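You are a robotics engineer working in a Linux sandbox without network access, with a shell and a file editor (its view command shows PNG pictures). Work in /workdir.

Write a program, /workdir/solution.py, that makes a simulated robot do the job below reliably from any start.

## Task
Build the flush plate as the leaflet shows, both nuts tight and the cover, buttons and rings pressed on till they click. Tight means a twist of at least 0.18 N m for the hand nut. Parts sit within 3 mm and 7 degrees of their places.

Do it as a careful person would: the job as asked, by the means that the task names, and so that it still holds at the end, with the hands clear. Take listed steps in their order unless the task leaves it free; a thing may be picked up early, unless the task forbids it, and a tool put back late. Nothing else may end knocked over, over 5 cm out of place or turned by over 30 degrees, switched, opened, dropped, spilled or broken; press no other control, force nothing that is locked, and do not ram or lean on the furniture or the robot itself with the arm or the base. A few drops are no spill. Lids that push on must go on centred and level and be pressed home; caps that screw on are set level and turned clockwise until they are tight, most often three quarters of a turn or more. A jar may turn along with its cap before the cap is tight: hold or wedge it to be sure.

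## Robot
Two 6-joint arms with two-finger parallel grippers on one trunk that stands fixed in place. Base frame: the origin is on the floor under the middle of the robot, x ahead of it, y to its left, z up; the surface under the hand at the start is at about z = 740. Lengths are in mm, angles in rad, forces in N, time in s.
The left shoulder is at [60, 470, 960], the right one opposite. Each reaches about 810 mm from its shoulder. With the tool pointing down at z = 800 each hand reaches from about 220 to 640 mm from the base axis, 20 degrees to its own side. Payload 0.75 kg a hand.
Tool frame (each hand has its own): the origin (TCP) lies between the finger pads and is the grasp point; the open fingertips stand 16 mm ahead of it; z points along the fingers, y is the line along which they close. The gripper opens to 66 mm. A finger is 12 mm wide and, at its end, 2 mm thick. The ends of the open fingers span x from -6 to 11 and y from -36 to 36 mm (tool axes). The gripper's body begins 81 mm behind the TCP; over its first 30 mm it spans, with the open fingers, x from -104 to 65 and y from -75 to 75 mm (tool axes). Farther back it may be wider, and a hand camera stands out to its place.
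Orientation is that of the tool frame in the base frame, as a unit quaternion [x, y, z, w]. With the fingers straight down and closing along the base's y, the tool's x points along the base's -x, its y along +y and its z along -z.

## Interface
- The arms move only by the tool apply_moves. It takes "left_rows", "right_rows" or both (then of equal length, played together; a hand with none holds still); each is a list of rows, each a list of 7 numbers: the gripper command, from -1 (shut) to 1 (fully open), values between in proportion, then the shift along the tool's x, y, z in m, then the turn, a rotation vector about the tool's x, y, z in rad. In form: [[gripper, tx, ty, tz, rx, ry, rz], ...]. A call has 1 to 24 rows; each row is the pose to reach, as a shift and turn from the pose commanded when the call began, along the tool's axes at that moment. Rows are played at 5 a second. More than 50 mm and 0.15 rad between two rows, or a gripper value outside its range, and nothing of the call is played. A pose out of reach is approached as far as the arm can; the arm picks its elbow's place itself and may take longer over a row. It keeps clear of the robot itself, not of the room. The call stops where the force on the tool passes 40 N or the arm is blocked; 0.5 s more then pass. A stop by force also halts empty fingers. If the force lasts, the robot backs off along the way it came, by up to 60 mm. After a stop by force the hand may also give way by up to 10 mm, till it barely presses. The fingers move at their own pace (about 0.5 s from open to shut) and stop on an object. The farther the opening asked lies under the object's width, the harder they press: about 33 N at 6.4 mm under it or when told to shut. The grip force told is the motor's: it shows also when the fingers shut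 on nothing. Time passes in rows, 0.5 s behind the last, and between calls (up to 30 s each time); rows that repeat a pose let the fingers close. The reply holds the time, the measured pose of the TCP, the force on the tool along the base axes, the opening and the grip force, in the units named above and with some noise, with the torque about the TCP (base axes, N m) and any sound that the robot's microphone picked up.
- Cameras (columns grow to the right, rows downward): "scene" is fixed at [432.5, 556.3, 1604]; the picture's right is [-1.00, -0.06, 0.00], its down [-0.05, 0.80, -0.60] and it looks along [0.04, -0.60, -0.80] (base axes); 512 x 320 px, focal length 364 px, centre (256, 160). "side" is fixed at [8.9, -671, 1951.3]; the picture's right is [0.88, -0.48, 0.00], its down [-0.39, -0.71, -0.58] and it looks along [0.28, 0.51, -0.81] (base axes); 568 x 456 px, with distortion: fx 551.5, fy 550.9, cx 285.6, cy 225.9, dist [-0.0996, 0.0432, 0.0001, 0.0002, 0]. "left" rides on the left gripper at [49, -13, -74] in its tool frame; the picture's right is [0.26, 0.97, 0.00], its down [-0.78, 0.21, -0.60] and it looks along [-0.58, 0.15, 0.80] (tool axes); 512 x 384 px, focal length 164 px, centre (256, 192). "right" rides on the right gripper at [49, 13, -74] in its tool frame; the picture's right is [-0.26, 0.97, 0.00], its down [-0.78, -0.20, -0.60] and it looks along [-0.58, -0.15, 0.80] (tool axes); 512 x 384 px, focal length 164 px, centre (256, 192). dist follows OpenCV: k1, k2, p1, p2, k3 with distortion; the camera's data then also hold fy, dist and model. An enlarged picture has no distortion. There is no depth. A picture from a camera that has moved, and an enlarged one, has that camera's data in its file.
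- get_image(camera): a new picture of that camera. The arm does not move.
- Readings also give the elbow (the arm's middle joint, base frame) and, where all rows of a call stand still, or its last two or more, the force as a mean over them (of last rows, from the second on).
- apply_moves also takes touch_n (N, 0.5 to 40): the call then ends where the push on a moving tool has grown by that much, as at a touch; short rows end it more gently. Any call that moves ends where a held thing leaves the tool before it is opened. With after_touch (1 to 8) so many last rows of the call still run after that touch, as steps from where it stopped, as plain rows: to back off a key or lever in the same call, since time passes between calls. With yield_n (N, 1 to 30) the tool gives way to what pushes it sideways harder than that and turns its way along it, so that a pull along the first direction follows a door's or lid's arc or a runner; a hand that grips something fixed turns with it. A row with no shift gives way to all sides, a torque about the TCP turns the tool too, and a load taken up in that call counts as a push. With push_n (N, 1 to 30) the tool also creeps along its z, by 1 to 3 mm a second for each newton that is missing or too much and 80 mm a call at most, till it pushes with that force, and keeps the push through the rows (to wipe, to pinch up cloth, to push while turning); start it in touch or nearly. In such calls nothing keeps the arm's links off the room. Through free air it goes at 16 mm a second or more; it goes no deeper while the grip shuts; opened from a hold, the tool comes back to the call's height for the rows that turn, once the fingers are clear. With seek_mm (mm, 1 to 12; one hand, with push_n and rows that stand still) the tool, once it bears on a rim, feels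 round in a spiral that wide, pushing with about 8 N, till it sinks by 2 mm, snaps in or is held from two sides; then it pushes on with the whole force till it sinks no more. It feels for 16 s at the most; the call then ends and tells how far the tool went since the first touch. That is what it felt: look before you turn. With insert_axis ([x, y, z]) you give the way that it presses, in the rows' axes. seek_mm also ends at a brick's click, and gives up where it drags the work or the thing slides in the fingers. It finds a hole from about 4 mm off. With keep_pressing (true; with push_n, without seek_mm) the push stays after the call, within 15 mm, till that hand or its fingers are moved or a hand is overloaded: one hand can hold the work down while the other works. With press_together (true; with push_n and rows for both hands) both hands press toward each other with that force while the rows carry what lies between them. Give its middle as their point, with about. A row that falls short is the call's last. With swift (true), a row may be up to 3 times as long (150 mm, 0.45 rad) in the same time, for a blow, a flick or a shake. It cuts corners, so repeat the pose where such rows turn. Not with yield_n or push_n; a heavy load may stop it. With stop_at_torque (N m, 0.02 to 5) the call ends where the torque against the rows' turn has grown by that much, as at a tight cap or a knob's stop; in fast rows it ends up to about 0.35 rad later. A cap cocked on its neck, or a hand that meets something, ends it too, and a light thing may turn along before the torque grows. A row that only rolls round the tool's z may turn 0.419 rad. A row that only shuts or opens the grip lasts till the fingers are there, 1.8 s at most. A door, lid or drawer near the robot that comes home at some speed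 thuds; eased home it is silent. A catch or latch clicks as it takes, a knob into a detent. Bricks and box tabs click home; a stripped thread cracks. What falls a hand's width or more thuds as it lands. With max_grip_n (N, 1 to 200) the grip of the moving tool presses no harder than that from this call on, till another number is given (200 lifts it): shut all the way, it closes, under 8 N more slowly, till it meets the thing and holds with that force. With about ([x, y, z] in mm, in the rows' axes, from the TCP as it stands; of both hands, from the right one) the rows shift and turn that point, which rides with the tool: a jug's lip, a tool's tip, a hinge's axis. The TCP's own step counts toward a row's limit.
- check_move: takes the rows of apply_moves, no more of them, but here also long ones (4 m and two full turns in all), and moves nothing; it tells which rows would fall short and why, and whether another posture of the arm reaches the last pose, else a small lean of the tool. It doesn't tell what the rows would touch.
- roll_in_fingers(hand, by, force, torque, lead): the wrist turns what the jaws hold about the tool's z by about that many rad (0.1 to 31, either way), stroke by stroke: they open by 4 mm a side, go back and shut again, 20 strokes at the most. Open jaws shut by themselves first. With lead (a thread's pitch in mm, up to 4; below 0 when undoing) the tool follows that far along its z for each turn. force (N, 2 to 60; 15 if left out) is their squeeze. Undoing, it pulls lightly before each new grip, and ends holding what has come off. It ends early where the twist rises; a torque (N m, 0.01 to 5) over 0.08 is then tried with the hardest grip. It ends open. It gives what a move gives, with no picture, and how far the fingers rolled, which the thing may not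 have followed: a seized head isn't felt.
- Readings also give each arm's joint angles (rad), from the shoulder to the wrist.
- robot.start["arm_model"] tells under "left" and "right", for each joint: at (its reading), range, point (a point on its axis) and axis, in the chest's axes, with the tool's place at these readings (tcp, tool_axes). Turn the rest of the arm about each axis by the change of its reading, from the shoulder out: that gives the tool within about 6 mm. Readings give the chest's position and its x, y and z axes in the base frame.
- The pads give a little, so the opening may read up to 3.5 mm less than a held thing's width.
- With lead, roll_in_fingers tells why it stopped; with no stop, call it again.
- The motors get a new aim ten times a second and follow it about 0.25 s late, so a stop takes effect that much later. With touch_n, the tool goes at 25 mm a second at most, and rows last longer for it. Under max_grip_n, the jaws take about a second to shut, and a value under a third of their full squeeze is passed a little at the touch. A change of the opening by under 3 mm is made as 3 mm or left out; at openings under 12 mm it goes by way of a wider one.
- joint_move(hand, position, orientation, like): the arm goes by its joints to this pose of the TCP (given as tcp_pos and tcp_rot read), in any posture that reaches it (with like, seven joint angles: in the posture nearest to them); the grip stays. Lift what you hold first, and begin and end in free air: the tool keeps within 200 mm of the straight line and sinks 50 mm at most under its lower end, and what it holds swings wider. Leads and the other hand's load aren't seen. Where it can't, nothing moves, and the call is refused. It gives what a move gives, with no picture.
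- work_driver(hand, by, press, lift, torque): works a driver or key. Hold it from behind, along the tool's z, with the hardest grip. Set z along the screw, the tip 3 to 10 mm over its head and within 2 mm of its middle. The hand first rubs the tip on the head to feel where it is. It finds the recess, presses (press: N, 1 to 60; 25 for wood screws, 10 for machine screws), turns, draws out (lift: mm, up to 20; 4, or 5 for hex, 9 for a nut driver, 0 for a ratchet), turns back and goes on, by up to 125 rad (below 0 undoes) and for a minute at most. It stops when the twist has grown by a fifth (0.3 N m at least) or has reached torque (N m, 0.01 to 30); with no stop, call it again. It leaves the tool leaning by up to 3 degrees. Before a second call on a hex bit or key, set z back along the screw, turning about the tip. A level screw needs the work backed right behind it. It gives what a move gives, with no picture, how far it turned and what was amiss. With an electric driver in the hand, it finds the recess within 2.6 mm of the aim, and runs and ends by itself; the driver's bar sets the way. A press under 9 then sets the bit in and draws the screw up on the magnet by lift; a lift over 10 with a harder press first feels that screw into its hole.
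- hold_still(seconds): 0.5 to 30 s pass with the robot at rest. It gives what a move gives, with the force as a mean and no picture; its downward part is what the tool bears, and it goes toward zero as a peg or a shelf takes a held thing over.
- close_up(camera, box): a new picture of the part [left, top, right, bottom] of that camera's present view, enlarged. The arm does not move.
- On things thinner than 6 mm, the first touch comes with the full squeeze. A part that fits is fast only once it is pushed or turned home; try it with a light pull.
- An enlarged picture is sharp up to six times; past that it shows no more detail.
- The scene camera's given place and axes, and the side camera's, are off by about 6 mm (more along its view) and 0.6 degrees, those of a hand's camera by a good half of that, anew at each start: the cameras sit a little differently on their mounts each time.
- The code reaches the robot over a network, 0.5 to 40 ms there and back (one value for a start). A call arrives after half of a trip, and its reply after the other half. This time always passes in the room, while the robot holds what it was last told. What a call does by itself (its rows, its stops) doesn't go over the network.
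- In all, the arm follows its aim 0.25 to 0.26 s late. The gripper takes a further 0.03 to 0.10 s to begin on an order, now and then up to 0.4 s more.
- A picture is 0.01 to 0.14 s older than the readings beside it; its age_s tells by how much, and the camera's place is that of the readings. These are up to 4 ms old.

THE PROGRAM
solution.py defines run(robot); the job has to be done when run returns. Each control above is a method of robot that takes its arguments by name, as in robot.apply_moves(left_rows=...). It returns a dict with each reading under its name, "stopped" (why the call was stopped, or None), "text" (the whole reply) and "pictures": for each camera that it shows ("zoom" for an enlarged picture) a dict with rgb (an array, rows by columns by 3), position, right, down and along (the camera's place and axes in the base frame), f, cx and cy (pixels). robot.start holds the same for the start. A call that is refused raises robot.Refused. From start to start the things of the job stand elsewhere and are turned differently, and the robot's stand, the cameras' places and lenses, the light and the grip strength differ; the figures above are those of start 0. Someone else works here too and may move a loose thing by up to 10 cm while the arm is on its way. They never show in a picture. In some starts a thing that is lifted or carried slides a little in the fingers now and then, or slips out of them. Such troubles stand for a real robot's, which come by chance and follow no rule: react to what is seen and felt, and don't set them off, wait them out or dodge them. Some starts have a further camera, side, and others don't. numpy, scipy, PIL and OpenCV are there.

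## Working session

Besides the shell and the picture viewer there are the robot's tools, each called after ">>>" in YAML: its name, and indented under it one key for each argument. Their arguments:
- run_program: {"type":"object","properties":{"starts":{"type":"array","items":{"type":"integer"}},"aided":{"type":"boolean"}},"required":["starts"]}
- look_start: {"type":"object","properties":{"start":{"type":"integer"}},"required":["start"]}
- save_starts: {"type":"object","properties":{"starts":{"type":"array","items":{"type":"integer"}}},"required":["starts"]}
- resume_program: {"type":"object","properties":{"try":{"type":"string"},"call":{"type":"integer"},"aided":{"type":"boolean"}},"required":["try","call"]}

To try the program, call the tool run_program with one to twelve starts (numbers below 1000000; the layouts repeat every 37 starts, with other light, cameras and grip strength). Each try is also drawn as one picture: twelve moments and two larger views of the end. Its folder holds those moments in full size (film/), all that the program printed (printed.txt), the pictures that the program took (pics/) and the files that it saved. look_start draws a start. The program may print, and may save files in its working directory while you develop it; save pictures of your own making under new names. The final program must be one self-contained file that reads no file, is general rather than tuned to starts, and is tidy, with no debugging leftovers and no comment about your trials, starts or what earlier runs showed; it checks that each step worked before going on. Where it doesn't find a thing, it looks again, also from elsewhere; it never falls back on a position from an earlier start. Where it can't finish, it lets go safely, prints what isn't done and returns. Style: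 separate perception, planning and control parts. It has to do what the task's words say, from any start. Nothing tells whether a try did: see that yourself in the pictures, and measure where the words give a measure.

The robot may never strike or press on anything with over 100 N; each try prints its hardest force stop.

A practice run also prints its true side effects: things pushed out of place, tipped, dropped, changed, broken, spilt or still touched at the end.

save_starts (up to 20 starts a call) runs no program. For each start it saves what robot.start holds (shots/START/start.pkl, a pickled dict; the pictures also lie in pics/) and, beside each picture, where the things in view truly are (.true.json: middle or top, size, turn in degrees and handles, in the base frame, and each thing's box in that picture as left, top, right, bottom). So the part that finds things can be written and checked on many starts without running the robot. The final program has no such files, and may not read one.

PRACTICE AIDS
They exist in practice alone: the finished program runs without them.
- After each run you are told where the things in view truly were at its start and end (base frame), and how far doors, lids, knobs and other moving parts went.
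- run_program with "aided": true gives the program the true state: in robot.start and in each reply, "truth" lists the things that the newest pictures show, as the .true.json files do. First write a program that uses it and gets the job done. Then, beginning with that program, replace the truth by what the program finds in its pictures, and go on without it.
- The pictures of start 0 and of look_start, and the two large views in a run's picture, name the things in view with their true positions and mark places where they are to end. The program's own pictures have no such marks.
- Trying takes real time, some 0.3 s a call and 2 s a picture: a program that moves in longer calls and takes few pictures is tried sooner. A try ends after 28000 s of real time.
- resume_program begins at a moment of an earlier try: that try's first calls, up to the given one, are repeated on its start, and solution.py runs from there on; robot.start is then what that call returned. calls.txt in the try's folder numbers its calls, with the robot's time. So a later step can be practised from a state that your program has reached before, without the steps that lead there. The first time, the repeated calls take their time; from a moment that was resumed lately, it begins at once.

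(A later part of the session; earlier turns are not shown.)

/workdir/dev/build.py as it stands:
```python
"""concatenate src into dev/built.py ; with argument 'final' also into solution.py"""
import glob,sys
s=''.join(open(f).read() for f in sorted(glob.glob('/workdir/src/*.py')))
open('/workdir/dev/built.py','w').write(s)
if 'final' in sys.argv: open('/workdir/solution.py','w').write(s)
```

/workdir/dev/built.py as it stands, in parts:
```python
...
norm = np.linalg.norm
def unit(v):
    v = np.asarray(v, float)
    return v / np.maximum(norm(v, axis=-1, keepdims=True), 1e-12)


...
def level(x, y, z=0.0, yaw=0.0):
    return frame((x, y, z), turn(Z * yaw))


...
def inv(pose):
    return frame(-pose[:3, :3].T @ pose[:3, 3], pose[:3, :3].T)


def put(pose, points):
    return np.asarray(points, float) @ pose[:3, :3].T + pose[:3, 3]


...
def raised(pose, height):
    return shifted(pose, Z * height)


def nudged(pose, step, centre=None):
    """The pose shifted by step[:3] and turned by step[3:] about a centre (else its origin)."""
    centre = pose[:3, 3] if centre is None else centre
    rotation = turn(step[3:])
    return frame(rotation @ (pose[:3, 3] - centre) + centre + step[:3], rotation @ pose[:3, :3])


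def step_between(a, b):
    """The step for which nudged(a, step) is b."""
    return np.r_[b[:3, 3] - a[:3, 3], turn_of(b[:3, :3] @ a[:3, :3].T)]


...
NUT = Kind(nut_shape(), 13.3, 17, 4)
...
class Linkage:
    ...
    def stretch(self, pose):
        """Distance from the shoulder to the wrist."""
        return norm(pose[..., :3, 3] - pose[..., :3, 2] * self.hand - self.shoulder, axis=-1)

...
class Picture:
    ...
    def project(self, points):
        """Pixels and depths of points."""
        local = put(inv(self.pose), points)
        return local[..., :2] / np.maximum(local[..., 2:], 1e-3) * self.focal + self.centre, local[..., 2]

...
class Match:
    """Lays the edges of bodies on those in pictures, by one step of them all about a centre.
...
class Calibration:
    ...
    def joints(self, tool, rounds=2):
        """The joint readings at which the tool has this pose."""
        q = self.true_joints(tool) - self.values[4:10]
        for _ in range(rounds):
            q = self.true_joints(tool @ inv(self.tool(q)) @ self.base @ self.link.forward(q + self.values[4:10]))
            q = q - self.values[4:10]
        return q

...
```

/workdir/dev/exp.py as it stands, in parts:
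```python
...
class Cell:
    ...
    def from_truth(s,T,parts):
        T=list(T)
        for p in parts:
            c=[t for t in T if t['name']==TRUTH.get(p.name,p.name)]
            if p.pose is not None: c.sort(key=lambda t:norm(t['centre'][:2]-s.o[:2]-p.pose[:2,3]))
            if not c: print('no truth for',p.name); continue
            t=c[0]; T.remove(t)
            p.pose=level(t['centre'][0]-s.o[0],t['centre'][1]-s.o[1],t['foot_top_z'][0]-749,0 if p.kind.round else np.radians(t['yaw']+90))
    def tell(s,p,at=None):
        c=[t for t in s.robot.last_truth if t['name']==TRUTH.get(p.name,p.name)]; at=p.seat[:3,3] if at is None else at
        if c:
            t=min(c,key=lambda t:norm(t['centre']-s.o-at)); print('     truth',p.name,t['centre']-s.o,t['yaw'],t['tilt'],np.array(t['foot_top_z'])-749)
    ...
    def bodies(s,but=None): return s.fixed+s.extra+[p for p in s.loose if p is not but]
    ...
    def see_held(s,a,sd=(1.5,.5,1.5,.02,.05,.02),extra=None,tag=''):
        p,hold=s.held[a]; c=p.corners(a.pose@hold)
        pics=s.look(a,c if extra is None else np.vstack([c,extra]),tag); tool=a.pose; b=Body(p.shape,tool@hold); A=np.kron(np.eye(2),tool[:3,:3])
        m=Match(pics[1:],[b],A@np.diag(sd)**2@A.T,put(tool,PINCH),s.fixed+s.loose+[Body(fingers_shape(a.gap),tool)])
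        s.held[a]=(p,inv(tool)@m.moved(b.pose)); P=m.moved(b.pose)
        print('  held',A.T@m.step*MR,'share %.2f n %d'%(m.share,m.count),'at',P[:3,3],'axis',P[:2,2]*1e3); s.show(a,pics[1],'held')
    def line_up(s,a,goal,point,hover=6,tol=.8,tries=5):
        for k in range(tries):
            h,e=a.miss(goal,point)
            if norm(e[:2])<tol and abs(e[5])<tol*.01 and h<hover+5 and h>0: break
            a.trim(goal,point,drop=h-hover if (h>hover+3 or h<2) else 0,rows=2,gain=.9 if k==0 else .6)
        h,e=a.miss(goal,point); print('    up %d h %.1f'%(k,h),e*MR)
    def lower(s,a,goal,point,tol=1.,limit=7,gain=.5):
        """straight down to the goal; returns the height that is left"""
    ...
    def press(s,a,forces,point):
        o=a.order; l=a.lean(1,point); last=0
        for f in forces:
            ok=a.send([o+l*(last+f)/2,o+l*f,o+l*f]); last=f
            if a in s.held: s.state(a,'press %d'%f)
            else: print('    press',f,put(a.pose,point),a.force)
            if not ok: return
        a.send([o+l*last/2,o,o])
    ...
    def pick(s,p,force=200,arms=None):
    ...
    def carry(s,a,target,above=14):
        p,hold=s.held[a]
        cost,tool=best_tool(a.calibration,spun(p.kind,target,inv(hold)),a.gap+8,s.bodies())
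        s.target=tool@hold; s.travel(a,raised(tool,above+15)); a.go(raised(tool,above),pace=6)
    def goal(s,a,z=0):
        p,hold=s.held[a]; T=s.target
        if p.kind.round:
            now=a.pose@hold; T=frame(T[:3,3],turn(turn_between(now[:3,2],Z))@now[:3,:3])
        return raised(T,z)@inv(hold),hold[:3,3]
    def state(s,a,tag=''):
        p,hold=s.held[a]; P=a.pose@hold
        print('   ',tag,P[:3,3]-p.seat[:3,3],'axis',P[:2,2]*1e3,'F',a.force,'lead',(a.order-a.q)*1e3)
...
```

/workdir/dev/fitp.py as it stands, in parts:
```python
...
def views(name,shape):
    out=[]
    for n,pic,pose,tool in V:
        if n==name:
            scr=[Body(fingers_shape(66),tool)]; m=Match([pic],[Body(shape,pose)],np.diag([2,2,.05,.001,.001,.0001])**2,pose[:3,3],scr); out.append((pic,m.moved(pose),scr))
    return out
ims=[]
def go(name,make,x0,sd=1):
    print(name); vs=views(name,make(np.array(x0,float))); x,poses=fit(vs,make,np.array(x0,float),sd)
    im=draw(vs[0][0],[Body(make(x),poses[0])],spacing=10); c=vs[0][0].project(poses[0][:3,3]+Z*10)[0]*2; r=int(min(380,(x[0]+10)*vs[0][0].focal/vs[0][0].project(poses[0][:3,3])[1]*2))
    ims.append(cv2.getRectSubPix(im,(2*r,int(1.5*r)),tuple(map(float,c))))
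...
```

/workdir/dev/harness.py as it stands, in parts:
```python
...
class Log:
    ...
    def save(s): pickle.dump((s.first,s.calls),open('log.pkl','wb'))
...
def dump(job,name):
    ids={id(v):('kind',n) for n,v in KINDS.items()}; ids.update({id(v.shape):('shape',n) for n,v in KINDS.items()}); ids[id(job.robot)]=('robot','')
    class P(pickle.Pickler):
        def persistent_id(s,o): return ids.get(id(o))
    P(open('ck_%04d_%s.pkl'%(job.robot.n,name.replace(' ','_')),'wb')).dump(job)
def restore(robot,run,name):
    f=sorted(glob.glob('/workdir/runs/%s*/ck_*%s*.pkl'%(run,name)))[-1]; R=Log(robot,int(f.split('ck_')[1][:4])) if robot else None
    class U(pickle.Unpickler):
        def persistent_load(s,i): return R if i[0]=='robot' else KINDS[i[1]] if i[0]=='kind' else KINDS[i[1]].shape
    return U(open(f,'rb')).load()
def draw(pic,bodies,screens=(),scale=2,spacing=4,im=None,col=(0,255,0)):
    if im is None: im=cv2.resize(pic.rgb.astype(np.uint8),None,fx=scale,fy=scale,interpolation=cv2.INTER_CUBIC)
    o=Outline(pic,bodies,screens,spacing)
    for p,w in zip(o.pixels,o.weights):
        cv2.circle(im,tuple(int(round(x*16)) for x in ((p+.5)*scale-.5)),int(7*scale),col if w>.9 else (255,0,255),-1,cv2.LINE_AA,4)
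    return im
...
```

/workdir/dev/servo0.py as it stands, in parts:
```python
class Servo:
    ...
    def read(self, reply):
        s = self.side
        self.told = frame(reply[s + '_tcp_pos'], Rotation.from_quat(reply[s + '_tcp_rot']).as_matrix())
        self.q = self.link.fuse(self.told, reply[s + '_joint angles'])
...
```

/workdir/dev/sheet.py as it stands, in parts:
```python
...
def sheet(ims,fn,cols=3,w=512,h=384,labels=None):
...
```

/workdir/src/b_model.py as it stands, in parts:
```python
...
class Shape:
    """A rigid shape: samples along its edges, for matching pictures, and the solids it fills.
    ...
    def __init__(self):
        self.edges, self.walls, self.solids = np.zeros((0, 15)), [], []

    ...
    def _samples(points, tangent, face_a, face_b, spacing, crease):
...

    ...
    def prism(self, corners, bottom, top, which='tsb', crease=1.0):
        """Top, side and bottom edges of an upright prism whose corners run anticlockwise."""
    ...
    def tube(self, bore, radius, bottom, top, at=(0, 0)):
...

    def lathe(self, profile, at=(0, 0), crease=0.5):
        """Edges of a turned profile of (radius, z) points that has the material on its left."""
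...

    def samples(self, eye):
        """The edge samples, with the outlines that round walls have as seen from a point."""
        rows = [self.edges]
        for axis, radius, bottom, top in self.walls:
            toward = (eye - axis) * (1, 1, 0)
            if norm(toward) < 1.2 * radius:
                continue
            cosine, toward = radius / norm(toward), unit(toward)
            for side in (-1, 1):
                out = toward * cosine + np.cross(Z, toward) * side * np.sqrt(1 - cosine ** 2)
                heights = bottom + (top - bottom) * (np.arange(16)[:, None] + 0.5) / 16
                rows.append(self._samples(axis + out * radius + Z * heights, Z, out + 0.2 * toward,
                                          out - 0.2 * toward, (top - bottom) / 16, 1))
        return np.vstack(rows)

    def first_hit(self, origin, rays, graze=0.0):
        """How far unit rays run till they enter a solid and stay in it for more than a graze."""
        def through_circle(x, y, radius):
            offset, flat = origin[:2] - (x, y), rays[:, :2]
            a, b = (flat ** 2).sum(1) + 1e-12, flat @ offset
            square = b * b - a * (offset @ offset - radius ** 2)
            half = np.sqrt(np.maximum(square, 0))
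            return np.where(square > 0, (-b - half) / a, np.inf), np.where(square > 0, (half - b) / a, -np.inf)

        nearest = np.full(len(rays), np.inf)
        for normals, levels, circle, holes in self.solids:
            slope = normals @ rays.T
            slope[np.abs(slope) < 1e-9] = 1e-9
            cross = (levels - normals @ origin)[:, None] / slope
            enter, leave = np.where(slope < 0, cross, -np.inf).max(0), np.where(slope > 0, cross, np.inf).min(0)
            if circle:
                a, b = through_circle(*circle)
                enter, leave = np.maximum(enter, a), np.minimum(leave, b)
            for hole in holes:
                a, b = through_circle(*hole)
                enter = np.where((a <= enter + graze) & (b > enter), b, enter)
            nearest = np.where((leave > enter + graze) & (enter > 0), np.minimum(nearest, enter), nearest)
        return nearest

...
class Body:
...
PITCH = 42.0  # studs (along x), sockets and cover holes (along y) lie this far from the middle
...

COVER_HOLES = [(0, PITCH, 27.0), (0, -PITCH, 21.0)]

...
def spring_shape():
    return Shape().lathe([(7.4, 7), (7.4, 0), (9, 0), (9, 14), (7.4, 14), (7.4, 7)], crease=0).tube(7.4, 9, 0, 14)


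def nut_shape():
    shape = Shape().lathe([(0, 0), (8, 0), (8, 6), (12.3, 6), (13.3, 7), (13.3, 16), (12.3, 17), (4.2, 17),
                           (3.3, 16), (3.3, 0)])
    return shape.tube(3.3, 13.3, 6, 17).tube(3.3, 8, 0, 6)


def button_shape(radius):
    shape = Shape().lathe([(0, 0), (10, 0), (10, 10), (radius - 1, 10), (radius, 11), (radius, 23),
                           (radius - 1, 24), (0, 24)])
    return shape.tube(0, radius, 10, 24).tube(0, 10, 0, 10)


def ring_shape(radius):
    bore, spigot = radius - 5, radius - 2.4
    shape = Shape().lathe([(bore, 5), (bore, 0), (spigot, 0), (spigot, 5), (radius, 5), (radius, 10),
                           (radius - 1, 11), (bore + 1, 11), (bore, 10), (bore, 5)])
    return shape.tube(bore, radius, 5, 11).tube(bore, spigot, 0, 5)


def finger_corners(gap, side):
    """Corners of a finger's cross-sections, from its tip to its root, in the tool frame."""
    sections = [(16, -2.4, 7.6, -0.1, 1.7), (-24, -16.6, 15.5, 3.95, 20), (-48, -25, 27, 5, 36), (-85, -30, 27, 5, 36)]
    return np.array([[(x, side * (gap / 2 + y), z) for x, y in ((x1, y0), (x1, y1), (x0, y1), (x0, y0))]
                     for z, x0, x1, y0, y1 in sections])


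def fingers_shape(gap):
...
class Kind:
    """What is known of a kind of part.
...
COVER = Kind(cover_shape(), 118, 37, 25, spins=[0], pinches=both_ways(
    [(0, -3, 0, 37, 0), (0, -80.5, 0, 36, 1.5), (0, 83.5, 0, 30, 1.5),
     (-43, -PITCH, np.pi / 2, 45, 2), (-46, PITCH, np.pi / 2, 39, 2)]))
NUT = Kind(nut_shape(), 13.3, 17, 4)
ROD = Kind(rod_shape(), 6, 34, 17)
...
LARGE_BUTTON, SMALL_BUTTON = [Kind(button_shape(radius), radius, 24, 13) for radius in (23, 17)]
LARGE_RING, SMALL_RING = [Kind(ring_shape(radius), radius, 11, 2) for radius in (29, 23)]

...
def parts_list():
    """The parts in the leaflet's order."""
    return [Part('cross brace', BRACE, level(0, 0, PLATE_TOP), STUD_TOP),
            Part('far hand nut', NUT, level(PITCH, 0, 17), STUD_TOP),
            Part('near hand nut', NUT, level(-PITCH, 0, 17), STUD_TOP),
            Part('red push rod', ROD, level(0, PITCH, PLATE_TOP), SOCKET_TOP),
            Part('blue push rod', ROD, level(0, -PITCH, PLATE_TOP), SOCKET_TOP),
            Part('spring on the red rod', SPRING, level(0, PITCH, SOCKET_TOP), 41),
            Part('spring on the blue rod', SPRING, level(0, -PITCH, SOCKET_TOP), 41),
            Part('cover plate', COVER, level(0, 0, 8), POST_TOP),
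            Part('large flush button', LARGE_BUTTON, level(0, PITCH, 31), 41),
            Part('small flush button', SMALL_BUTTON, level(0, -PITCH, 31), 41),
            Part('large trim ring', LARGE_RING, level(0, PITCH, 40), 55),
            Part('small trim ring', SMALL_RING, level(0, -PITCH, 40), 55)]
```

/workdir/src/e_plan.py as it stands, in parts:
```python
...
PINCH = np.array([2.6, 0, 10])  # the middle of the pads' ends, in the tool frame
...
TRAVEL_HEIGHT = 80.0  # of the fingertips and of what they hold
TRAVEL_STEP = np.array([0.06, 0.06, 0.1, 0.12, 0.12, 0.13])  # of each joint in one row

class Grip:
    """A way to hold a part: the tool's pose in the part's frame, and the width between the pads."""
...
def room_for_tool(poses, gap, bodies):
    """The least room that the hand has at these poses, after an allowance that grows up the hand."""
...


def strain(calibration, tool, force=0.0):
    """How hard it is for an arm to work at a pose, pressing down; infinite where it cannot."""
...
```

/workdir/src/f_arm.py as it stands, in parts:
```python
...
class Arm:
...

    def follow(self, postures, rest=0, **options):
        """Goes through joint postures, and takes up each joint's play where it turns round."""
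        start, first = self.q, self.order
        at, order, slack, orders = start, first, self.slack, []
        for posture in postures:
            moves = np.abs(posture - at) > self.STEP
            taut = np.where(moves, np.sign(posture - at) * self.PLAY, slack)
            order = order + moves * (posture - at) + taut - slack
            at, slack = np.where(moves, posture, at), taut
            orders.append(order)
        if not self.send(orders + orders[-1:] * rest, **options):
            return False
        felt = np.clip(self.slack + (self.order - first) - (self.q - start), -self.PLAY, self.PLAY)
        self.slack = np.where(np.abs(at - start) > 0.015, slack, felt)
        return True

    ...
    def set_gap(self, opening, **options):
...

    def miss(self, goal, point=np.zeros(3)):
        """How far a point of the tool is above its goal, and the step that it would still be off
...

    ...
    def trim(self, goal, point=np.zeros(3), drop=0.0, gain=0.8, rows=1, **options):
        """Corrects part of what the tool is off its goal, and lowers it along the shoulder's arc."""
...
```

View /tmp/s.png

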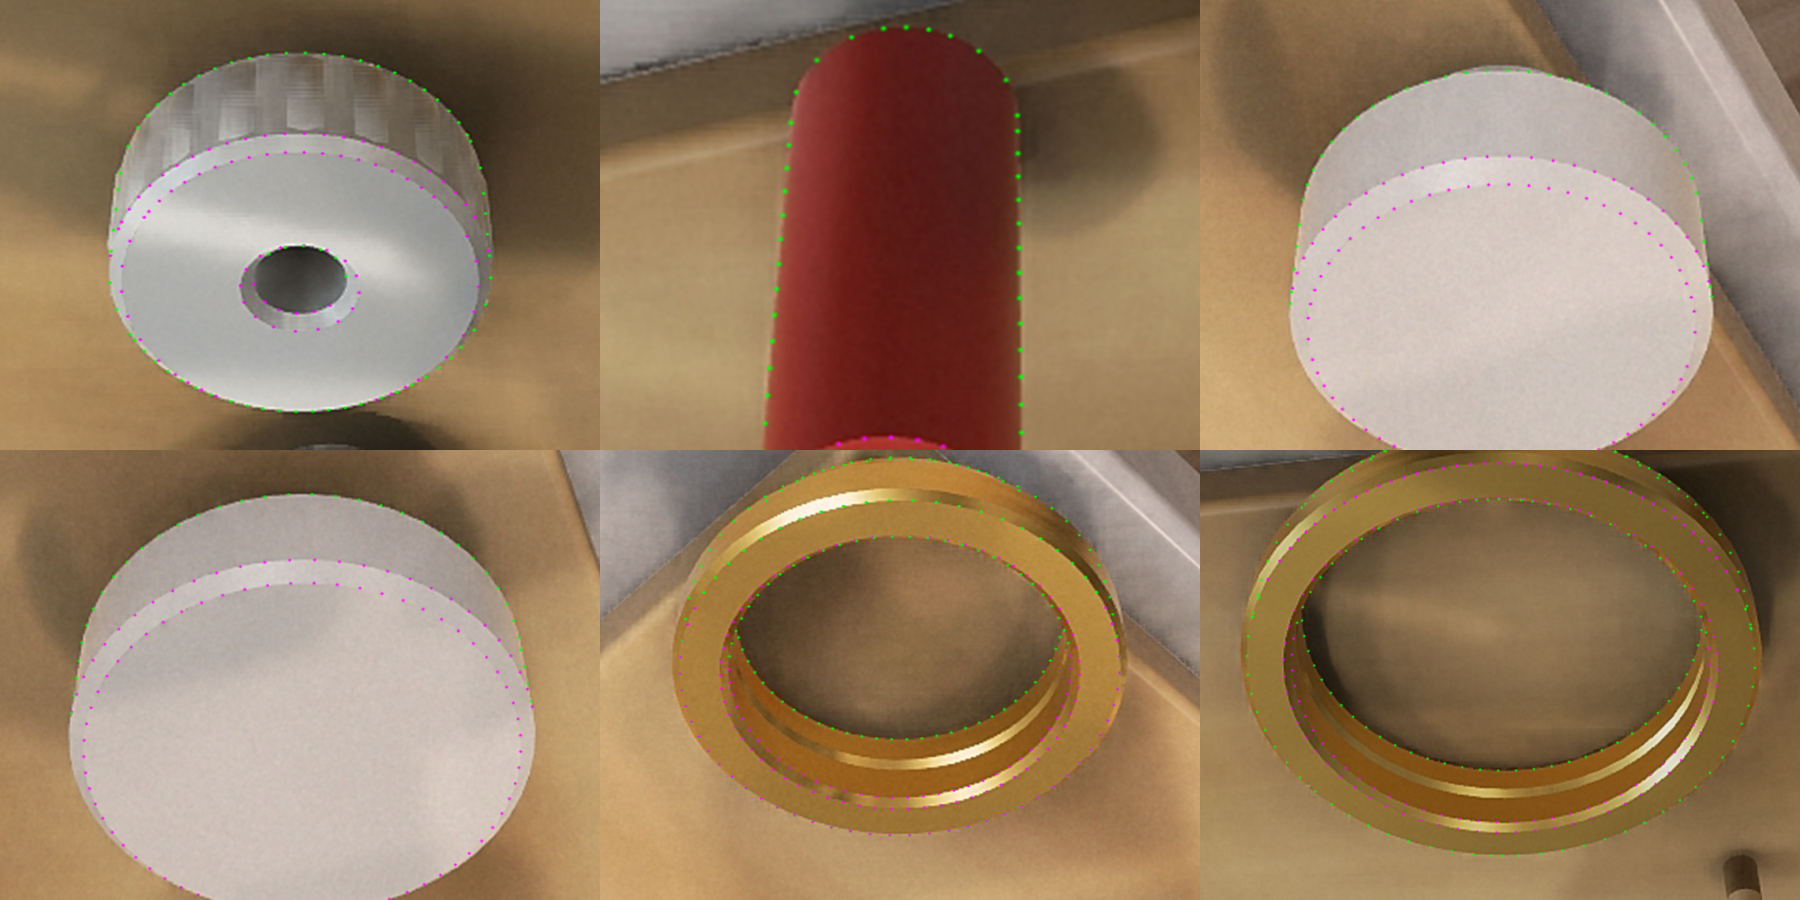

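```bash
cd /workdir; python - <<'EOF'
s=open('src/b_model.py').read()
s=s.replace("self.edges, self.walls, self.solids = np.zeros((0, 15)), [], []","self.edges, self.walls, self.wires, self.solids = np.zeros((0, 15)), [], [], []")
s=s.replace('''    def samples(self, eye):
        """The edge samples, with the outlines that round walls have as seen from a point."""
        rows = [self.edges]
''','''    def coil(self, radius, wire, height, turns):
        along = np.linspace(0, 1, int(64 * turns))
        angle = 2 * np.pi * turns * along
        line = np.c_[radius * np.cos(angle), radius * np.sin(angle), wire + (height - 2 * wire) * along]
        self.wires.append((line, np.gradient(line, axis=0), wire))
        return self

    def samples(self, eye):
        """The edge samples, with the outlines that round walls and wires have as seen from a point."""
        rows = [self.edges]
        for line, way, radius in self.wires:
            toward = unit(eye - line)
            for out in np.multiply.outer([-1, 1], unit(np.cross(way, toward))):
                rows.append(self._samples(line + out * radius, unit(way), toward, -toward, norm(way[0]), 1))
''')
s=s.replace("        nearest = np.full(len(rays), np.inf)\n        for normals, levels, circle, holes in self.solids:","        nearest = np.full(len(rays), np.inf)\n        for normals, levels, circle, holes in [] if self.wires else self.solids:")
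open('src/b_model.py','w').write(s)
EOF
python dev/build.py; cd dev; cat > t9.py <<'EOF'
from fitp import *
for n,R in (('small trim ring',23),('large trim ring',29)):
    go(n,lambda x:Shape().lathe([(x[4],5),(x[4],x[6]),(R-2.4,0),(R-2.4,x[1]),(x[0],x[1]),(x[0],x[2]),(x[3],11),(x[5],11),(x[4],x[7]),(x[4],5)]).tube(x[4],x[0],x[1],11).tube(x[4],R-2.4,0,5),[R+.6,5.5,10.2,R-.2,R-5.1,R-4.3,0.5,10.2],.4)
    ims.pop()
for n,pic,pose,tool in V:
    if n.startswith('spring'):
        c=pic.project(pose[:3,3]+Z*7)[0]; im=cv2.getRectSubPix(pic.rgb.astype(np.uint8),(200,200),tuple(map(float,c))); ims.append(im)
        best=[]
        for turns in (4,4.5,5,5.5):
          S=Shape().coil(8.4,.7,14,turns)
          for yaw in np.arange(8)*np.pi/4:
            m=Match([pic],[Body(S,pose@level(0,0,0,yaw))],np.diag([1,1,.05,.001,.001,.1])**2,pose[:3,3]); best.append((round(m.share,2),turns,round(yaw,2),m.step))
        best.sort(key=lambda b:-b[0]); print(best[:3])
sheet(ims,'/tmp/s.png',cols=3,w=600,h=600)
EOF
python t9.py
```

```text
small trim ring
  x [23.68  5.48 10.12 22.87 17.89 18.7   0.46 10.1 ] sd [0.02 0.06 0.04 0.02 0.02 0.02 0.05 0.04] share 0.95 dz [-0.33  0.06 -0.2 ]
large trim ring
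  x [29.53  5.6   9.99 28.74 23.78 24.6   0.72 10.14] sd [0.03 0.06 0.05 0.03 0.03 0.03 0.05 0.04] share 0.88 dz [ 0.19 -0.28 -0.53]
[(np.float64(0.71), 4, np.float64(4.71), array([ 0.52,  1.28, -0.  , -0.  ,  0.  ,  0.01])), (np.float64(0.69), 4, np.float64(3.93), array([ 0.23,  1.26, -0.  , -0.  ,  0.  ,  0.  ])), (np.float64(0.69), 4, np.float64(5.5), array([ 0.8 ,  1.44, -0.  , -0.  ,  0.  ,  0.  ]))]
[(np.float64(0.72), 4, np.float64(3.14), array([ 0.7 ,  1.18,  0.  ,  0.  , -0.  , -0.01])), (np.float64(0.69), 5.5, np.float64(0.0), array([ 0.7 ,  1.17,  0.  , -0.  , -0.  ,  0.  ])), (np.float64(0.68), 4, np.float64(3.93), array([ 1.25,  1.  ,  0.  ,  0.  , -0.  ,  0.  ]))]
[(np.float64(0.66), 4, np.float64(4.71), array([ 1.  ,  1.66, -0.  ,  0.  , -0.  ,  0.  ])), (np.float64(0.65), 5, np.float64(5.5), array([ 1.09,  1.72, -0.  ,  0.  ,  0.  ,  0.  ])), (np.float64(0.64), 4, np.float64(0.0), array([ 1.03,  1.71,  0.  ,  0.  ,  0.  , -0.  ]))]
```

View /tmp/s.png

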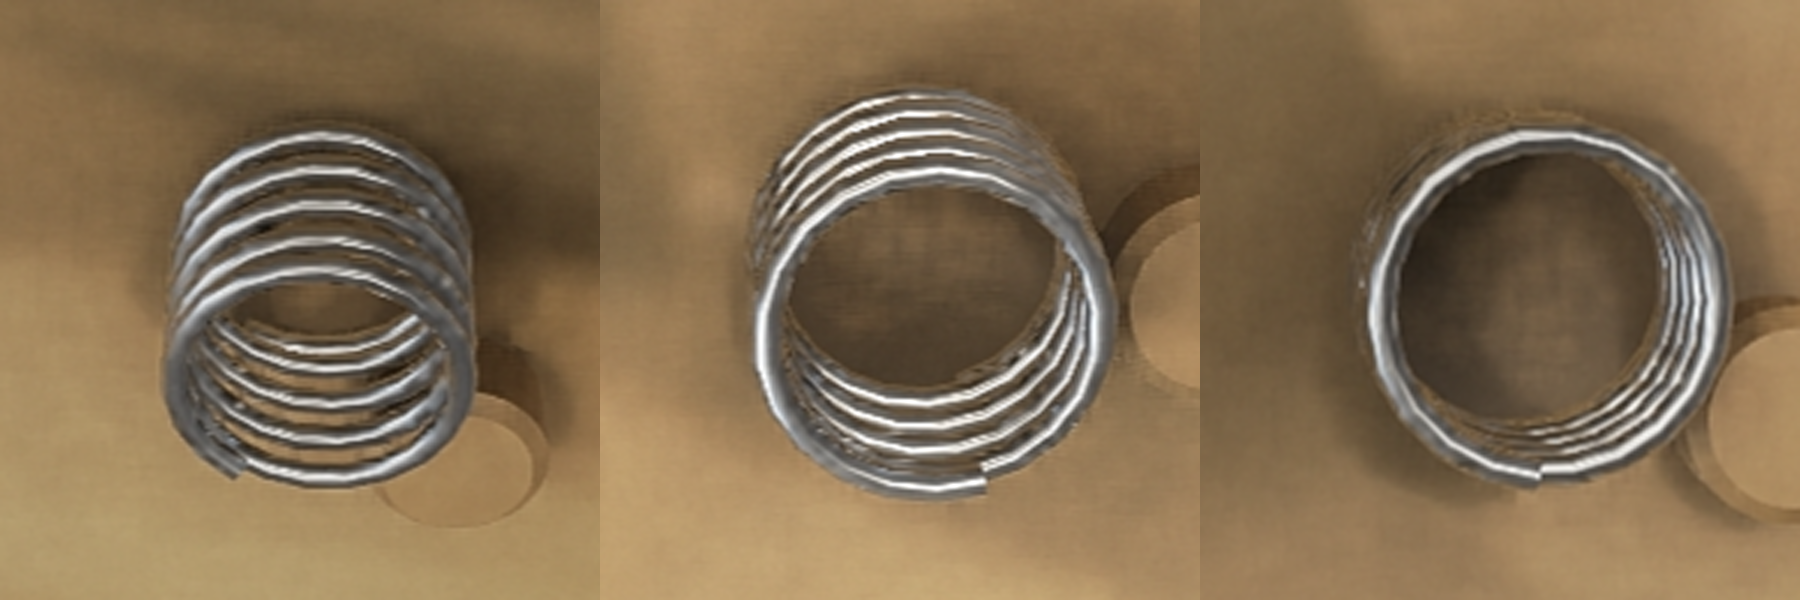

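```bash
cd /workdir; python - <<'EOF'
s=open('src/b_model.py').read()
s=s.replace("self.edges, self.walls, self.wires, self.solids = np.zeros((0, 15)), [], [], []","self.edges, self.walls, self.solids = np.zeros((0, 15)), [], []")
a=s.index("    def coil("); b=s.index("        for axis, radius, bottom, top in self.walls:")
s=s[:a]+'''    def samples(self, eye):
        """The edge samples, with the outlines that round walls have as seen from a point."""
        rows = [self.edges]
'''+s[b:]
s=s.replace("in [] if self.wires else self.solids","in self.solids")
a=s.index("def nut_shape"); b=s.index("def finger_corners")
s=s[:a]+'''def nut_shape():
    shape = Shape().lathe([(0, 0), (8, 0), (8, 6), (13.3, 6), (14.05, 6.8), (14.05, 16), (13.1, 17), (4.4, 17),
                           (3.4, 16), (3.4, 0)])
    return shape.tube(3.4, 14, 6, 17).tube(3.4, 8, 0, 6)


def button_shape(radius):
    edge = radius + 0.15
    shape = Shape().lathe([(0, 0), (10, 0), (10, 10), (edge - 1.3, 10), (edge, 11.3), (edge, 22.5),
                           (edge - 1.55, 24), (0, 24)])
    return shape.tube(0, radius, 10, 24).tube(0, 10, 0, 10)


def ring_shape(radius):
    bore, spigot = radius - 5.8, radius - 3
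    shape = Shape().lathe([(bore, 5), (bore, 0.7), (bore + 0.7, 0), (spigot, 0), (spigot, 5), (radius - 0.7, 5),
                           (radius, 5.6), (radius, 10.15), (radius - 0.8, 11), (bore + 0.8, 11), (bore, 10.15), (bore, 5)])
    return shape.tube(bore, radius, 5, 11).tube(bore, spigot, 0, 5)


'''+s[b:]
s=s.replace("NUT = Kind(nut_shape(), 13.3, 17, 4)","NUT = Kind(nut_shape(), 13.6, 17, 4)").replace("for radius in (29, 23)]","for radius in (29.6, 23.65)]")
open('src/b_model.py','w').write(s)
EOF
python dev/build.py; cd dev; cat > t9.py <<'EOF'
from fitp import *
mk=lambda x:Shape().lathe([(x[1],7),(x[1],x[2]),(x[0],x[2]),(x[0],x[3]),(x[1],x[3]),(x[1],7)],crease=0).tube(x[1],x[0],x[2],x[3])
go('spring on the blue rod',mk,[9,7.4,.5,13.5],.5)
for pic,pose,scr in views('spring on the blue rod',mk([9,7.4,.5,13.5])): print(pose[:3,3])
def cov(x):
    shape = Shape().prism([(-x[0], -x[1]), (x[0], -x[1]), (x[0], x[1]), (-x[0], x[1])], 0, 37)
    for y, radius in ((x[2],x[3]),(x[4],x[5])): shape.lathe([(radius + 5, 37), (radius, 37), (radius, x[6]), (radius + 5, x[6])], (0, y), 1)
    shape.solids=COVER.shape.solids; return shape
go('cover plate',cov,[65,98,42,27,-42,21,33],1)
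v=[v for v in V if v[0]=='cover plate'][0]; ims[-1]=draw(v[1],[Body(COVER.shape,v[2])],[Body(fingers_shape(66),v[3])],spacing=8)
sheet(ims,'/tmp/s.png',cols=2,w=900,h=680)
EOF
python t9.py
```

```text
spring on the blue rod
  x [ 8.43  7.77  0.92 13.12] sd [0.03 0.03 0.37 0.34] share 0.67 dz [ 0.07  0.08 -0.14]
[-106.11  268.13   -0.  ]
[-106.77  268.65   -0.  ]
[-106.7   268.22   -0.  ]
cover plate
  x [ 64.29  97.21  41.7   26.46 -41.49  20.72  32.58] sd [0.17 0.25 0.24 0.14 0.2  0.11 0.24] share 0.99 dz [-0.14]
```

View /tmp/s.png

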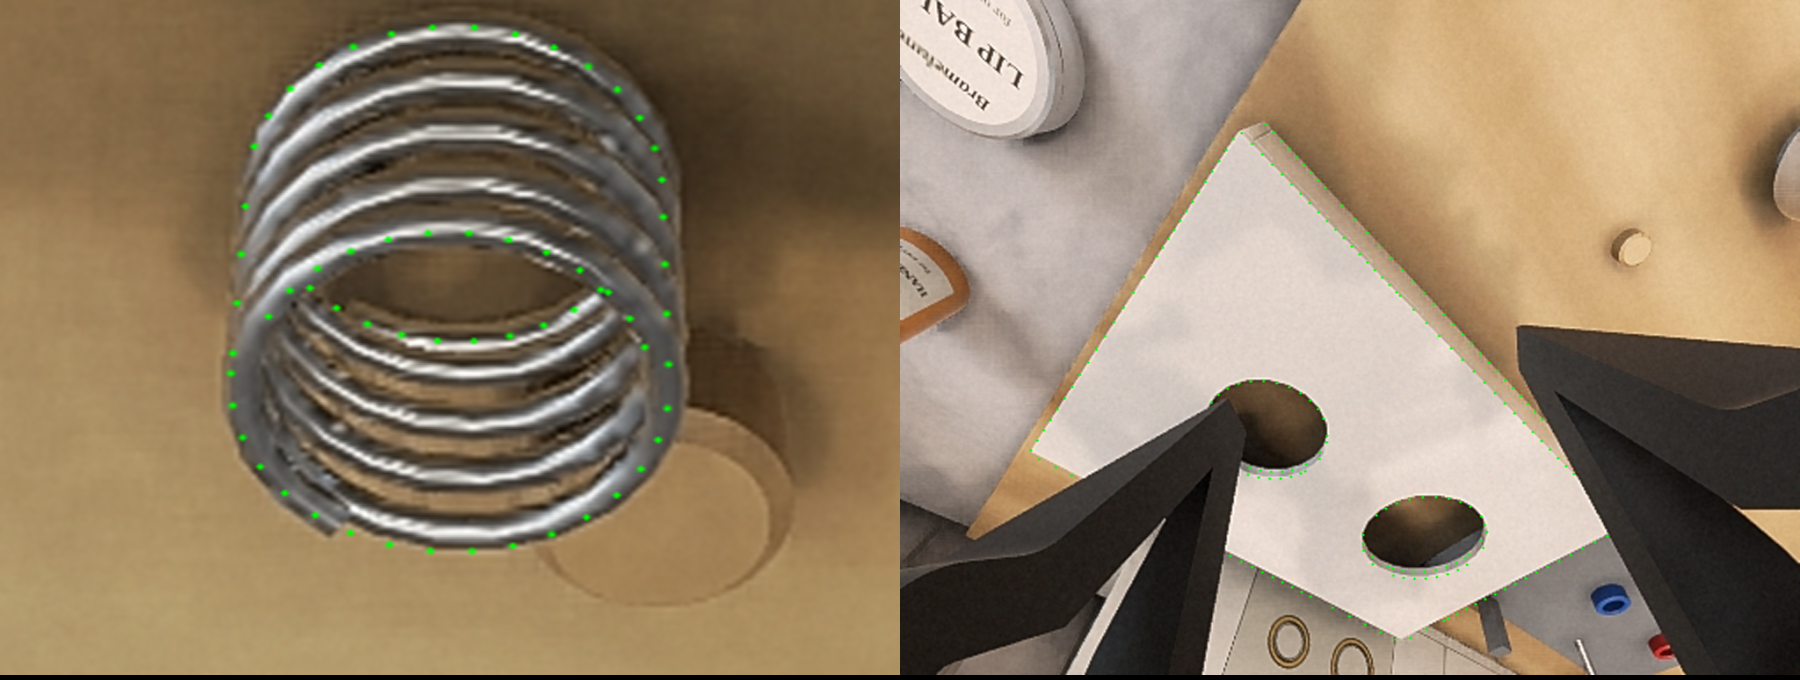

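```bash
cd /workdir; python - <<'EOF'
s=open('src/b_model.py').read()
s=s.replace("COVER_HOLES = [(0, PITCH, 27.0), (0, -PITCH, 21.0)]","COVER_HOLES = [(0, PITCH, 26.8), (0, -PITCH, 20.9)]")
s=s.replace("return Shape().lathe([(7.4, 7), (7.4, 0), (9, 0), (9, 14), (7.4, 14), (7.4, 7)], crease=0).tube(7.4, 9, 0, 14)","shape = Shape().lathe([(7.6, 7), (7.6, 0.6), (8.8, 0.6), (8.8, 13.4), (7.6, 13.4), (7.6, 7)], crease=0)\n    return shape.tube(7.6, 8.8, 0.6, 13.4)")
open('src/b_model.py','w').write(s)
EOF
python dev/build.py
cat > solution.py <<'EOF'
import sys; sys.path.insert(0,'/workdir/dev')
from exp import *
def run(robot):
    C=restore(robot,'016','brace')
    try: main(C)
    finally: C.robot.save()
def main(C):
    p=C.P['near hand nut']; a=C.pick(p); C.carry(a,p.entry)
    g,pt=C.goal(a); C.line_up(a,g,pt,8,2); C.see_held(a); g,pt=C.goal(a); C.line_up(a,g,pt,5); dump(C,'nutover')
    C.lower(a,raised(g,-14),pt); C.state(a); C.see_held(a); C.tell(p); dump(C,'nuton')
    for k in range(2):
        T=a.pose; c=put(T,pt)
        a.go(*[nudged(T,np.r_[0,0,0,0,0,-.3*j],c) for j in (1,2)],rest=1,pace=40); C.state(a); print(a.torque)
    C.see_held(a); C.tell(p)
EOF
```

```text
(no output)
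```

>>> resume_program:
  try: "016_start6"
  call: 56
  aided: true

```text
start 6: the program ran to its end; ended at 95 s after 26 calls; force stops 0; side effects: flush nut1 is still touched; picture: runs/018_start6/film.png
truly, at the start (base frame, mm): cross brace middle [607.0, 255.0, 764.0], turned -90.0 degrees; red push rod middle [313.0, 49.0, 766.0], turned 58.0 degrees; return spring middle [385.0, 78.0, 756.0], turned -31.0 degrees; blue push rod middle [352.0, 35.0, 766.0], turned -9.0 degrees; return spring middle [366.0, 282.0, 756.0], turned -24.0 degrees; hand nut middle [517.0, 270.0, 757.0], turned -91.0 degrees; large flush button middle [344.0, -87.0, 761.0], turned -8.0 degrees; hand nut middle [476.0, 256.0, 757.0], turned 4.0 degrees; small flush button middle [320.0, -193.0, 761.0], turned -84.0 degrees; cover plate middle [496.0, -219.0, 767.0], turned -90.0 degrees; large trim ring middle [332.0, 143.0, 754.0], turned 99.0 degrees; small trim ring middle [326.0, -306.0, 754.0], turned 118.0 degrees; back plate middle [472.0, 15.0, 769.0], turned -90.0 degrees; flush plate board middle [502.0, 5.0, 749.0], turned -90.0 degrees; flush plate leaflet middle [634.0, -55.0, 897.0], turned -90.0 degrees; guest soap middle [385.0, -380.0, 751.0], turned -90.0 degrees
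truly, at the end (base frame, mm): cross brace middle [472.0, 14.0, 762.0], turned -90.0 degrees; red push rod middle [313.0, 49.0, 766.0], turned 58.0 degrees; return spring middle [385.0, 78.0, 756.0], turned -31.0 degrees; blue push rod middle [352.0, 35.0, 766.0], turned -9.0 degrees; return spring middle [366.0, 282.0, 756.0], turned -24.0 degrees; hand nut middle [517.0, 270.0, 757.0], turned -91.0 degrees; large flush button middle [344.0, -87.0, 761.0], turned -8.0 degrees; hand nut middle [433.0, 6.0, 791.0], turned -96.0 degrees; small flush button middle [320.0, -193.0, 761.0], turned -84.0 degrees; cover plate middle [496.0, -219.0, 767.0], turned -90.0 degrees; large trim ring middle [332.0, 143.0, 754.0], turned 99.0 degrees; small trim ring middle [326.0, -306.0, 754.0], turned 118.0 degrees; back plate middle [472.0, 14.0, 769.0], turned -90.0 degrees; flush plate board middle [502.0, 5.0, 749.0], turned -90.0 degrees; flush plate leaflet middle [634.0, -55.0, 897.0], turned -90.0 degrees; guest soap middle [385.0, -380.0, 751.0], turned -90.0 degrees
truly, parts that move: green guest tray left front ear turns from 90 (shut) to 0 (open) degrees: -0 at the start, -0 to -0 on the way, -0 at the end; green guest tray left inner wall turns from 90 (shut) to 0 (open) degrees: -0 at the start, -0 to -0 on the way, -0 at the end
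near hand nut left 10 cost 0.1
  part near hand nut [-0.27  0.28  0.19 -0.31  0.01 -0.  ] share 0.84 n 422 [  3.73 241.28   0.19]
    up 2 h 1.1 [ 0.41  0.33  0.   -7.37 -4.56  2.03]
    low 2 h 0.8 [ -0.1    0.59   0.   -12.52 -11.38   1.54] Fz 1.0
  gap 26.2 32.6 want 27.2
  held [ 0.23  0.1  -0.54  1.5   0.77 -0.11] share 0.79 n 393 at [  5.09 239.08  27.03] axis [-0.96  3.86]
    up 1 h 6.5 [  0.62  -0.52   0.    -9.59 -10.9   -5.17]
  held [ 0.04 -0.05 -0.09  2.43  0.   -0.49] share 0.84 n 393 at [-42.42  -0.69  39.76] axis [ 4.18 -3.43]
    up 1 h 5.9 [-0.07  0.51  0.   -5.   -6.92 -2.65]
    low 2 h 14.3 [ -1.51   0.95   0.   -11.46 -17.25  -0.3 ] Fz 11.2
     [ 4.22 -4.24 16.29] axis [2.01 7.09] F [-9.4 10.6 11.2] lead [ 2.1  16.65 12.7   4.54 -7.98 -1.59]
  held [ 0.02 -0.01 -0.06 -4.37 23.75  0.83] share 0.83 n 380 at [-38.06  -5.17  33.72] axis [  8.03 -15.59]
     truth near hand nut [-37.  -6.  42.] -27.0 1 [33. 51.]
     [ 2.68 -6.56 16.3 ] axis [ -1.88 -14.85] F [-9.4  8.5  8.5] lead [10.43 15.1   9.46 -0.24 -0.82 11.53]
[-0.16 -0.06  0.05]
     [ 1.89 -7.68 16.58] axis [ -8.32 -13.83] F [-10.9  11.1   8.6] lead [ 12.92   8.21  24.25  -1.05 -12.1   10.94]
[-0.05 -0.13  0.04]
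  held [ 0.03 -0.01 -0.05 -3.56  7.69  0.67] share 0.79 n 374 at [-39.29  -8.18  33.78] axis [-16.81 -19.44]
     truth near hand nut [-39.  -9.  42.] -96.0 2 [33. 51.]
```

```bash
cd /workdir; ls runs/018_start6/*.pkl; cat > solution.py <<'EOF'
import sys; sys.path.insert(0,'/workdir/dev')
from exp import *
def run(robot):
    C=restore(robot,'018','nutover')
    try: main(C)
    finally: C.robot.save()
def main(C):
    p=C.P['near hand nut']; a=C.L; g,pt=C.goal(a)
    for k in range(8):
        h,e=a.miss(g,pt)
        if a.force[2]>5.5: break
        a.trim(g,pt,drop=max(h*.7,2.5),gain=.5,rows=2); C.state(a)
    C.see_held(a); C.tell(p); dump(C,'nuton')
    C.press(a,[4,8],pt)
    for k in range(2):
        T=a.pose; c=put(T,pt)
        a.go(*[nudged(T,np.r_[0,0,0,0,0,-.3*j],c) for j in (1,2)],rest=1,pace=40); C.state(a); print(a.torque)
    C.see_held(a); C.tell(p)
EOF
```

```text
runs/018_start6/ck_0074_nutover.pkl
runs/018_start6/ck_0078_nuton.pkl
runs/018_start6/log.pkl
```

>>> resume_program:
  try: "018_start6"
  call: 74
  aided: true

```text
start 6: the program ran to its end; ended at 102 s after 14 calls; force stops 0; side effects: flush nut1 is still touched; picture: runs/019_start6/film.png
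truly, at the start (base frame, mm): cross brace middle [607.0, 255.0, 764.0], turned -90.0 degrees; red push rod middle [313.0, 49.0, 766.0], turned 58.0 degrees; return spring middle [385.0, 78.0, 756.0], turned -31.0 degrees; blue push rod middle [352.0, 35.0, 766.0], turned -9.0 degrees; return spring middle [366.0, 282.0, 756.0], turned -24.0 degrees; hand nut middle [517.0, 270.0, 757.0], turned -91.0 degrees; large flush button middle [344.0, -87.0, 761.0], turned -8.0 degrees; hand nut middle [476.0, 256.0, 757.0], turned 4.0 degrees; small flush button middle [320.0, -193.0, 761.0], turned -84.0 degrees; cover plate middle [496.0, -219.0, 767.0], turned -90.0 degrees; large trim ring middle [332.0, 143.0, 754.0], turned 99.0 degrees; small trim ring middle [326.0, -306.0, 754.0], turned 118.0 degrees; back plate middle [472.0, 15.0, 769.0], turned -90.0 degrees; flush plate board middle [502.0, 5.0, 749.0], turned -90.0 degrees; flush plate leaflet middle [634.0, -55.0, 897.0], turned -90.0 degrees; guest soap middle [385.0, -380.0, 751.0], turned -90.0 degrees
truly, at the end (base frame, mm): cross brace middle [472.0, 14.0, 762.0], turned -90.0 degrees; red push rod middle [313.0, 49.0, 766.0], turned 58.0 degrees; return spring middle [385.0, 78.0, 756.0], turned -31.0 degrees; blue push rod middle [352.0, 35.0, 766.0], turned -9.0 degrees; return spring middle [366.0, 282.0, 756.0], turned -24.0 degrees; hand nut middle [517.0, 270.0, 757.0], turned -91.0 degrees; large flush button middle [344.0, -87.0, 761.0], turned -8.0 degrees; hand nut middle [430.0, 14.0, 781.0], turned -95.0 degrees; small flush button middle [320.0, -193.0, 761.0], turned -84.0 degrees; cover plate middle [496.0, -219.0, 767.0], turned -90.0 degrees; large trim ring middle [332.0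, 143.0, 754.0], turned 99.0 degrees; small trim ring middle [326.0, -306.0, 754.0], turned 118.0 degrees; back plate middle [472.0, 14.0, 769.0], turned -90.0 degrees; flush plate board middle [502.0, 5.0, 749.0], turned -90.0 degrees; flush plate leaflet middle [634.0, -55.0, 897.0], turned -90.0 degrees; guest soap middle [385.0, -380.0, 751.0], turned -90.0 degrees
truly, parts that move: green guest tray left front ear turns from 90 (shut) to 0 (open) degrees: -0 at the start, -0 to -0 on the way, -0 at the end
     [-0.4   1.9  16.73] axis [14.2  -8.35] F [-5.8  7.   1.3] lead [ 1.8   1.9   3.9   3.7  -5.96 -2.62]
     [ 0.42  1.84 15.71] axis [ 11.06 -10.22] F [-9.3  9.3  3.3] lead [-0.21  4.51  0.43  2.84 -6.54 -6.27]
     [ 0.51  1.07 15.2 ] axis [10.4  -8.07] F [-10.2  12.    4.4] lead [-1.09  7.99  0.01  2.77 -4.02 -3.28]
     [-0.72  1.98 10.03] axis [ 16.74 -18.11] F [-9.6 10.9  1.5] lead [ -1.02   0.17   7.04   1.07 -10.62  -2.15]
     [-0.66  1.55  6.52] axis [ 15.15 -18.31] F [-0.2  0.6  5.7] lead [-0.82  4.82  9.48 -0.41 -6.34 -1.54]
  held [  0.01  -0.01  -0.04  -3.44 -19.63   0.45] share 0.84 n 396 at [-42.34   0.28  23.96] axis [ 0.08 -2.82]
     truth near hand nut [-42.  -1.  32.] -26.0 0 [24. 41.]
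    press 4 [-0.66  1.26  6.5 ] axis [ 1.57 -1.76] F [ 0.5 -0.6  9.8] lead [-0.82 15.12 11.96 -0.31 -0.72 -1.53]
    press 8 [-0.57  1.26  6.52] axis [ 1.9  -2.21] F [-3.8  3.3 13.3] lead [-0.94 23.21 19.09 -0.23  0.49 -1.61]
     [-0.73  0.44  6.65] axis [-4.87 -2.45] F [-8.8 10.1  3. ] lead [ 4.92 10.38 -0.92 -3.85  0.93 15.55]
[-0.13  0.05  0.06]
     [-1.12  0.12  6.32] axis [-0.98  7.52] F [-1.3  0.9  4.6] lead [ 2.62 10.69 -3.4   4.78  3.48  2.11]
[0.11 0.09 0.05]
  held [ 0.07 -0.02 -0.19  5.14  0.35 -0.77] share 0.81 n 397 at [-42.16  -0.14  23.76] axis [1.48 2.06]
     truth near hand nut [-42.  -1.  32.] -95.0 0 [24. 41.]
```

```bash
cd /workdir; cat >> src/e_plan.py <<'EOF'


def plan_strokes(arm, nut, bodies):
    """The cost and the tool poses of the best clockwise stroke round a nut at this pose."""
    shoulder = put(arm.calibration.base, arm.link.shoulder)
    headings = np.arctan2(*(nut[:3, 3] - shoulder)[1::-1]) - np.arange(-12, 13) * STROKE_STEP
    best = np.inf, None
    for tilt in np.radians(np.arange(0, 51, 5)):
        tools = [level(*nut[:3, 3], heading) @ Grip(NUT, NUT.pinches[0], tilt).tool for heading in headings]
        strains = np.array([strain(arm.calibration, tool) for tool in tools])
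        for k in np.flatnonzero(np.isfinite(strains)):
            if room_for_tool([tools[k]], 2 * NUT.radius + 14, bodies) < 0.5:
                strains[k] = np.inf
        for first in range(len(tools)):
            for last in range(first + 5, len(tools) + 1):
                cost = 40 / (last - first - 1) + 4 * tilt ** 2 + strains[first:last].max()
                if cost < best[0]:
                    best = cost, tools[first:last]
    return best
EOF
sed -i 's/^TRAVEL_STEP = /STROKE_STEP = 0.135  # turn round a nut in one row\nTRAVEL_STEP = /' src/e_plan.py
python - <<'EOF'
s=open('/workdir/src/f_arm.py').read()
s=s.replace('''    def follow(self, postures, rest=0, **options):
        """Goes through joint postures, and takes up each joint's play where it turns round."""
        start, first = self.q, self.order
        at, order, slack, orders = start, first, self.slack, []
''','''    def follow(self, postures, rest=0, opening=None, **options):
        """Goes through joint postures, and takes up each joint's play where it turns round.
        With an opening, the fingers move first."""
        start, first = self.q, self.order
        at, order, slack, orders = start, first, self.slack, []
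        if opening is not None:
            self.opening, orders = opening, [first]
''')
open('/workdir/src/f_arm.py','w').write(s)
EOF
python dev/build.py
cat > solution.py <<'EOF'
import sys; sys.path.insert(0,'/workdir/dev')
from exp import *
def run(robot):
    C=restore(robot,'019','nuton')
    try: main(C)
    finally: C.robot.save()
def main(C):
    p=C.P['near hand nut']; a=C.L; p,hold=C.held.pop(a); P=a.pose@hold; p.pose=level(*P[:3,3])
    cost,tools=plan_strokes(a,p.pose,C.bodies(p)); print(cost,len(tools),np.degrees(np.arccos(-tools[0][2,2])),[round(a.link.stretch(inv(a.calibration.base)@t)) for t in tools])
    k=np.argmin([norm(step_between(a.pose,t)[3:]) for t in tools]); a.set_gap(41); a.go(tools[k]); dz=0
    for n in range(12):
        qs=[a.calibration.joints(raised(t,dz)) for t in tools]
        a.follow(qs[:k][::-1],opening=41); k=len(tools)-1; g=raised(tools[0],dz); h0,e0=a.miss(g,PINCH)
        for j in range(3):
            h,e=a.miss(g,PINCH)
            if abs(h)<2 and norm(e[:2])<1.5: break
            a.trim(g,PINCH,drop=h,rows=2)
        h,e=a.miss(g,PINCH); z0=put(a.pose,PINCH)[2]
        ok=a.follow(qs[1:],opening=0,max_grip_n=12); z1=put(a.pose,PINCH)[2]
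        t=[t for t in C.robot.last_truth if t['name']=='hand nut' and abs(t['centre'][1]-14)<20][0]
        print(n,'back h %.1f'%h0,e0[:2],'trims',j,'h %.1f'%h,'dz %.2f'%(z1-z0),'gap',a.gap,a.squeeze,'F',a.force,'T',a.torque,'lead %.0f'%((a.order-a.q)[5]*1e3),t['yaw'],t['centre'][2]-749)
        if not ok or a.torque[2]>.15: break
        dz=t['foot_top_z'][0]-749-p.pose[2,3]
    C.tools=tools; C.dz=dz; dump(C,'snug')
EOF
```

```text
(no output)
```

```bash
cd /workdir; ls runs/019_start6/*.pkl
```

```text
runs/019_start6/ck_0081_nuton.pkl
runs/019_start6/log.pkl
```

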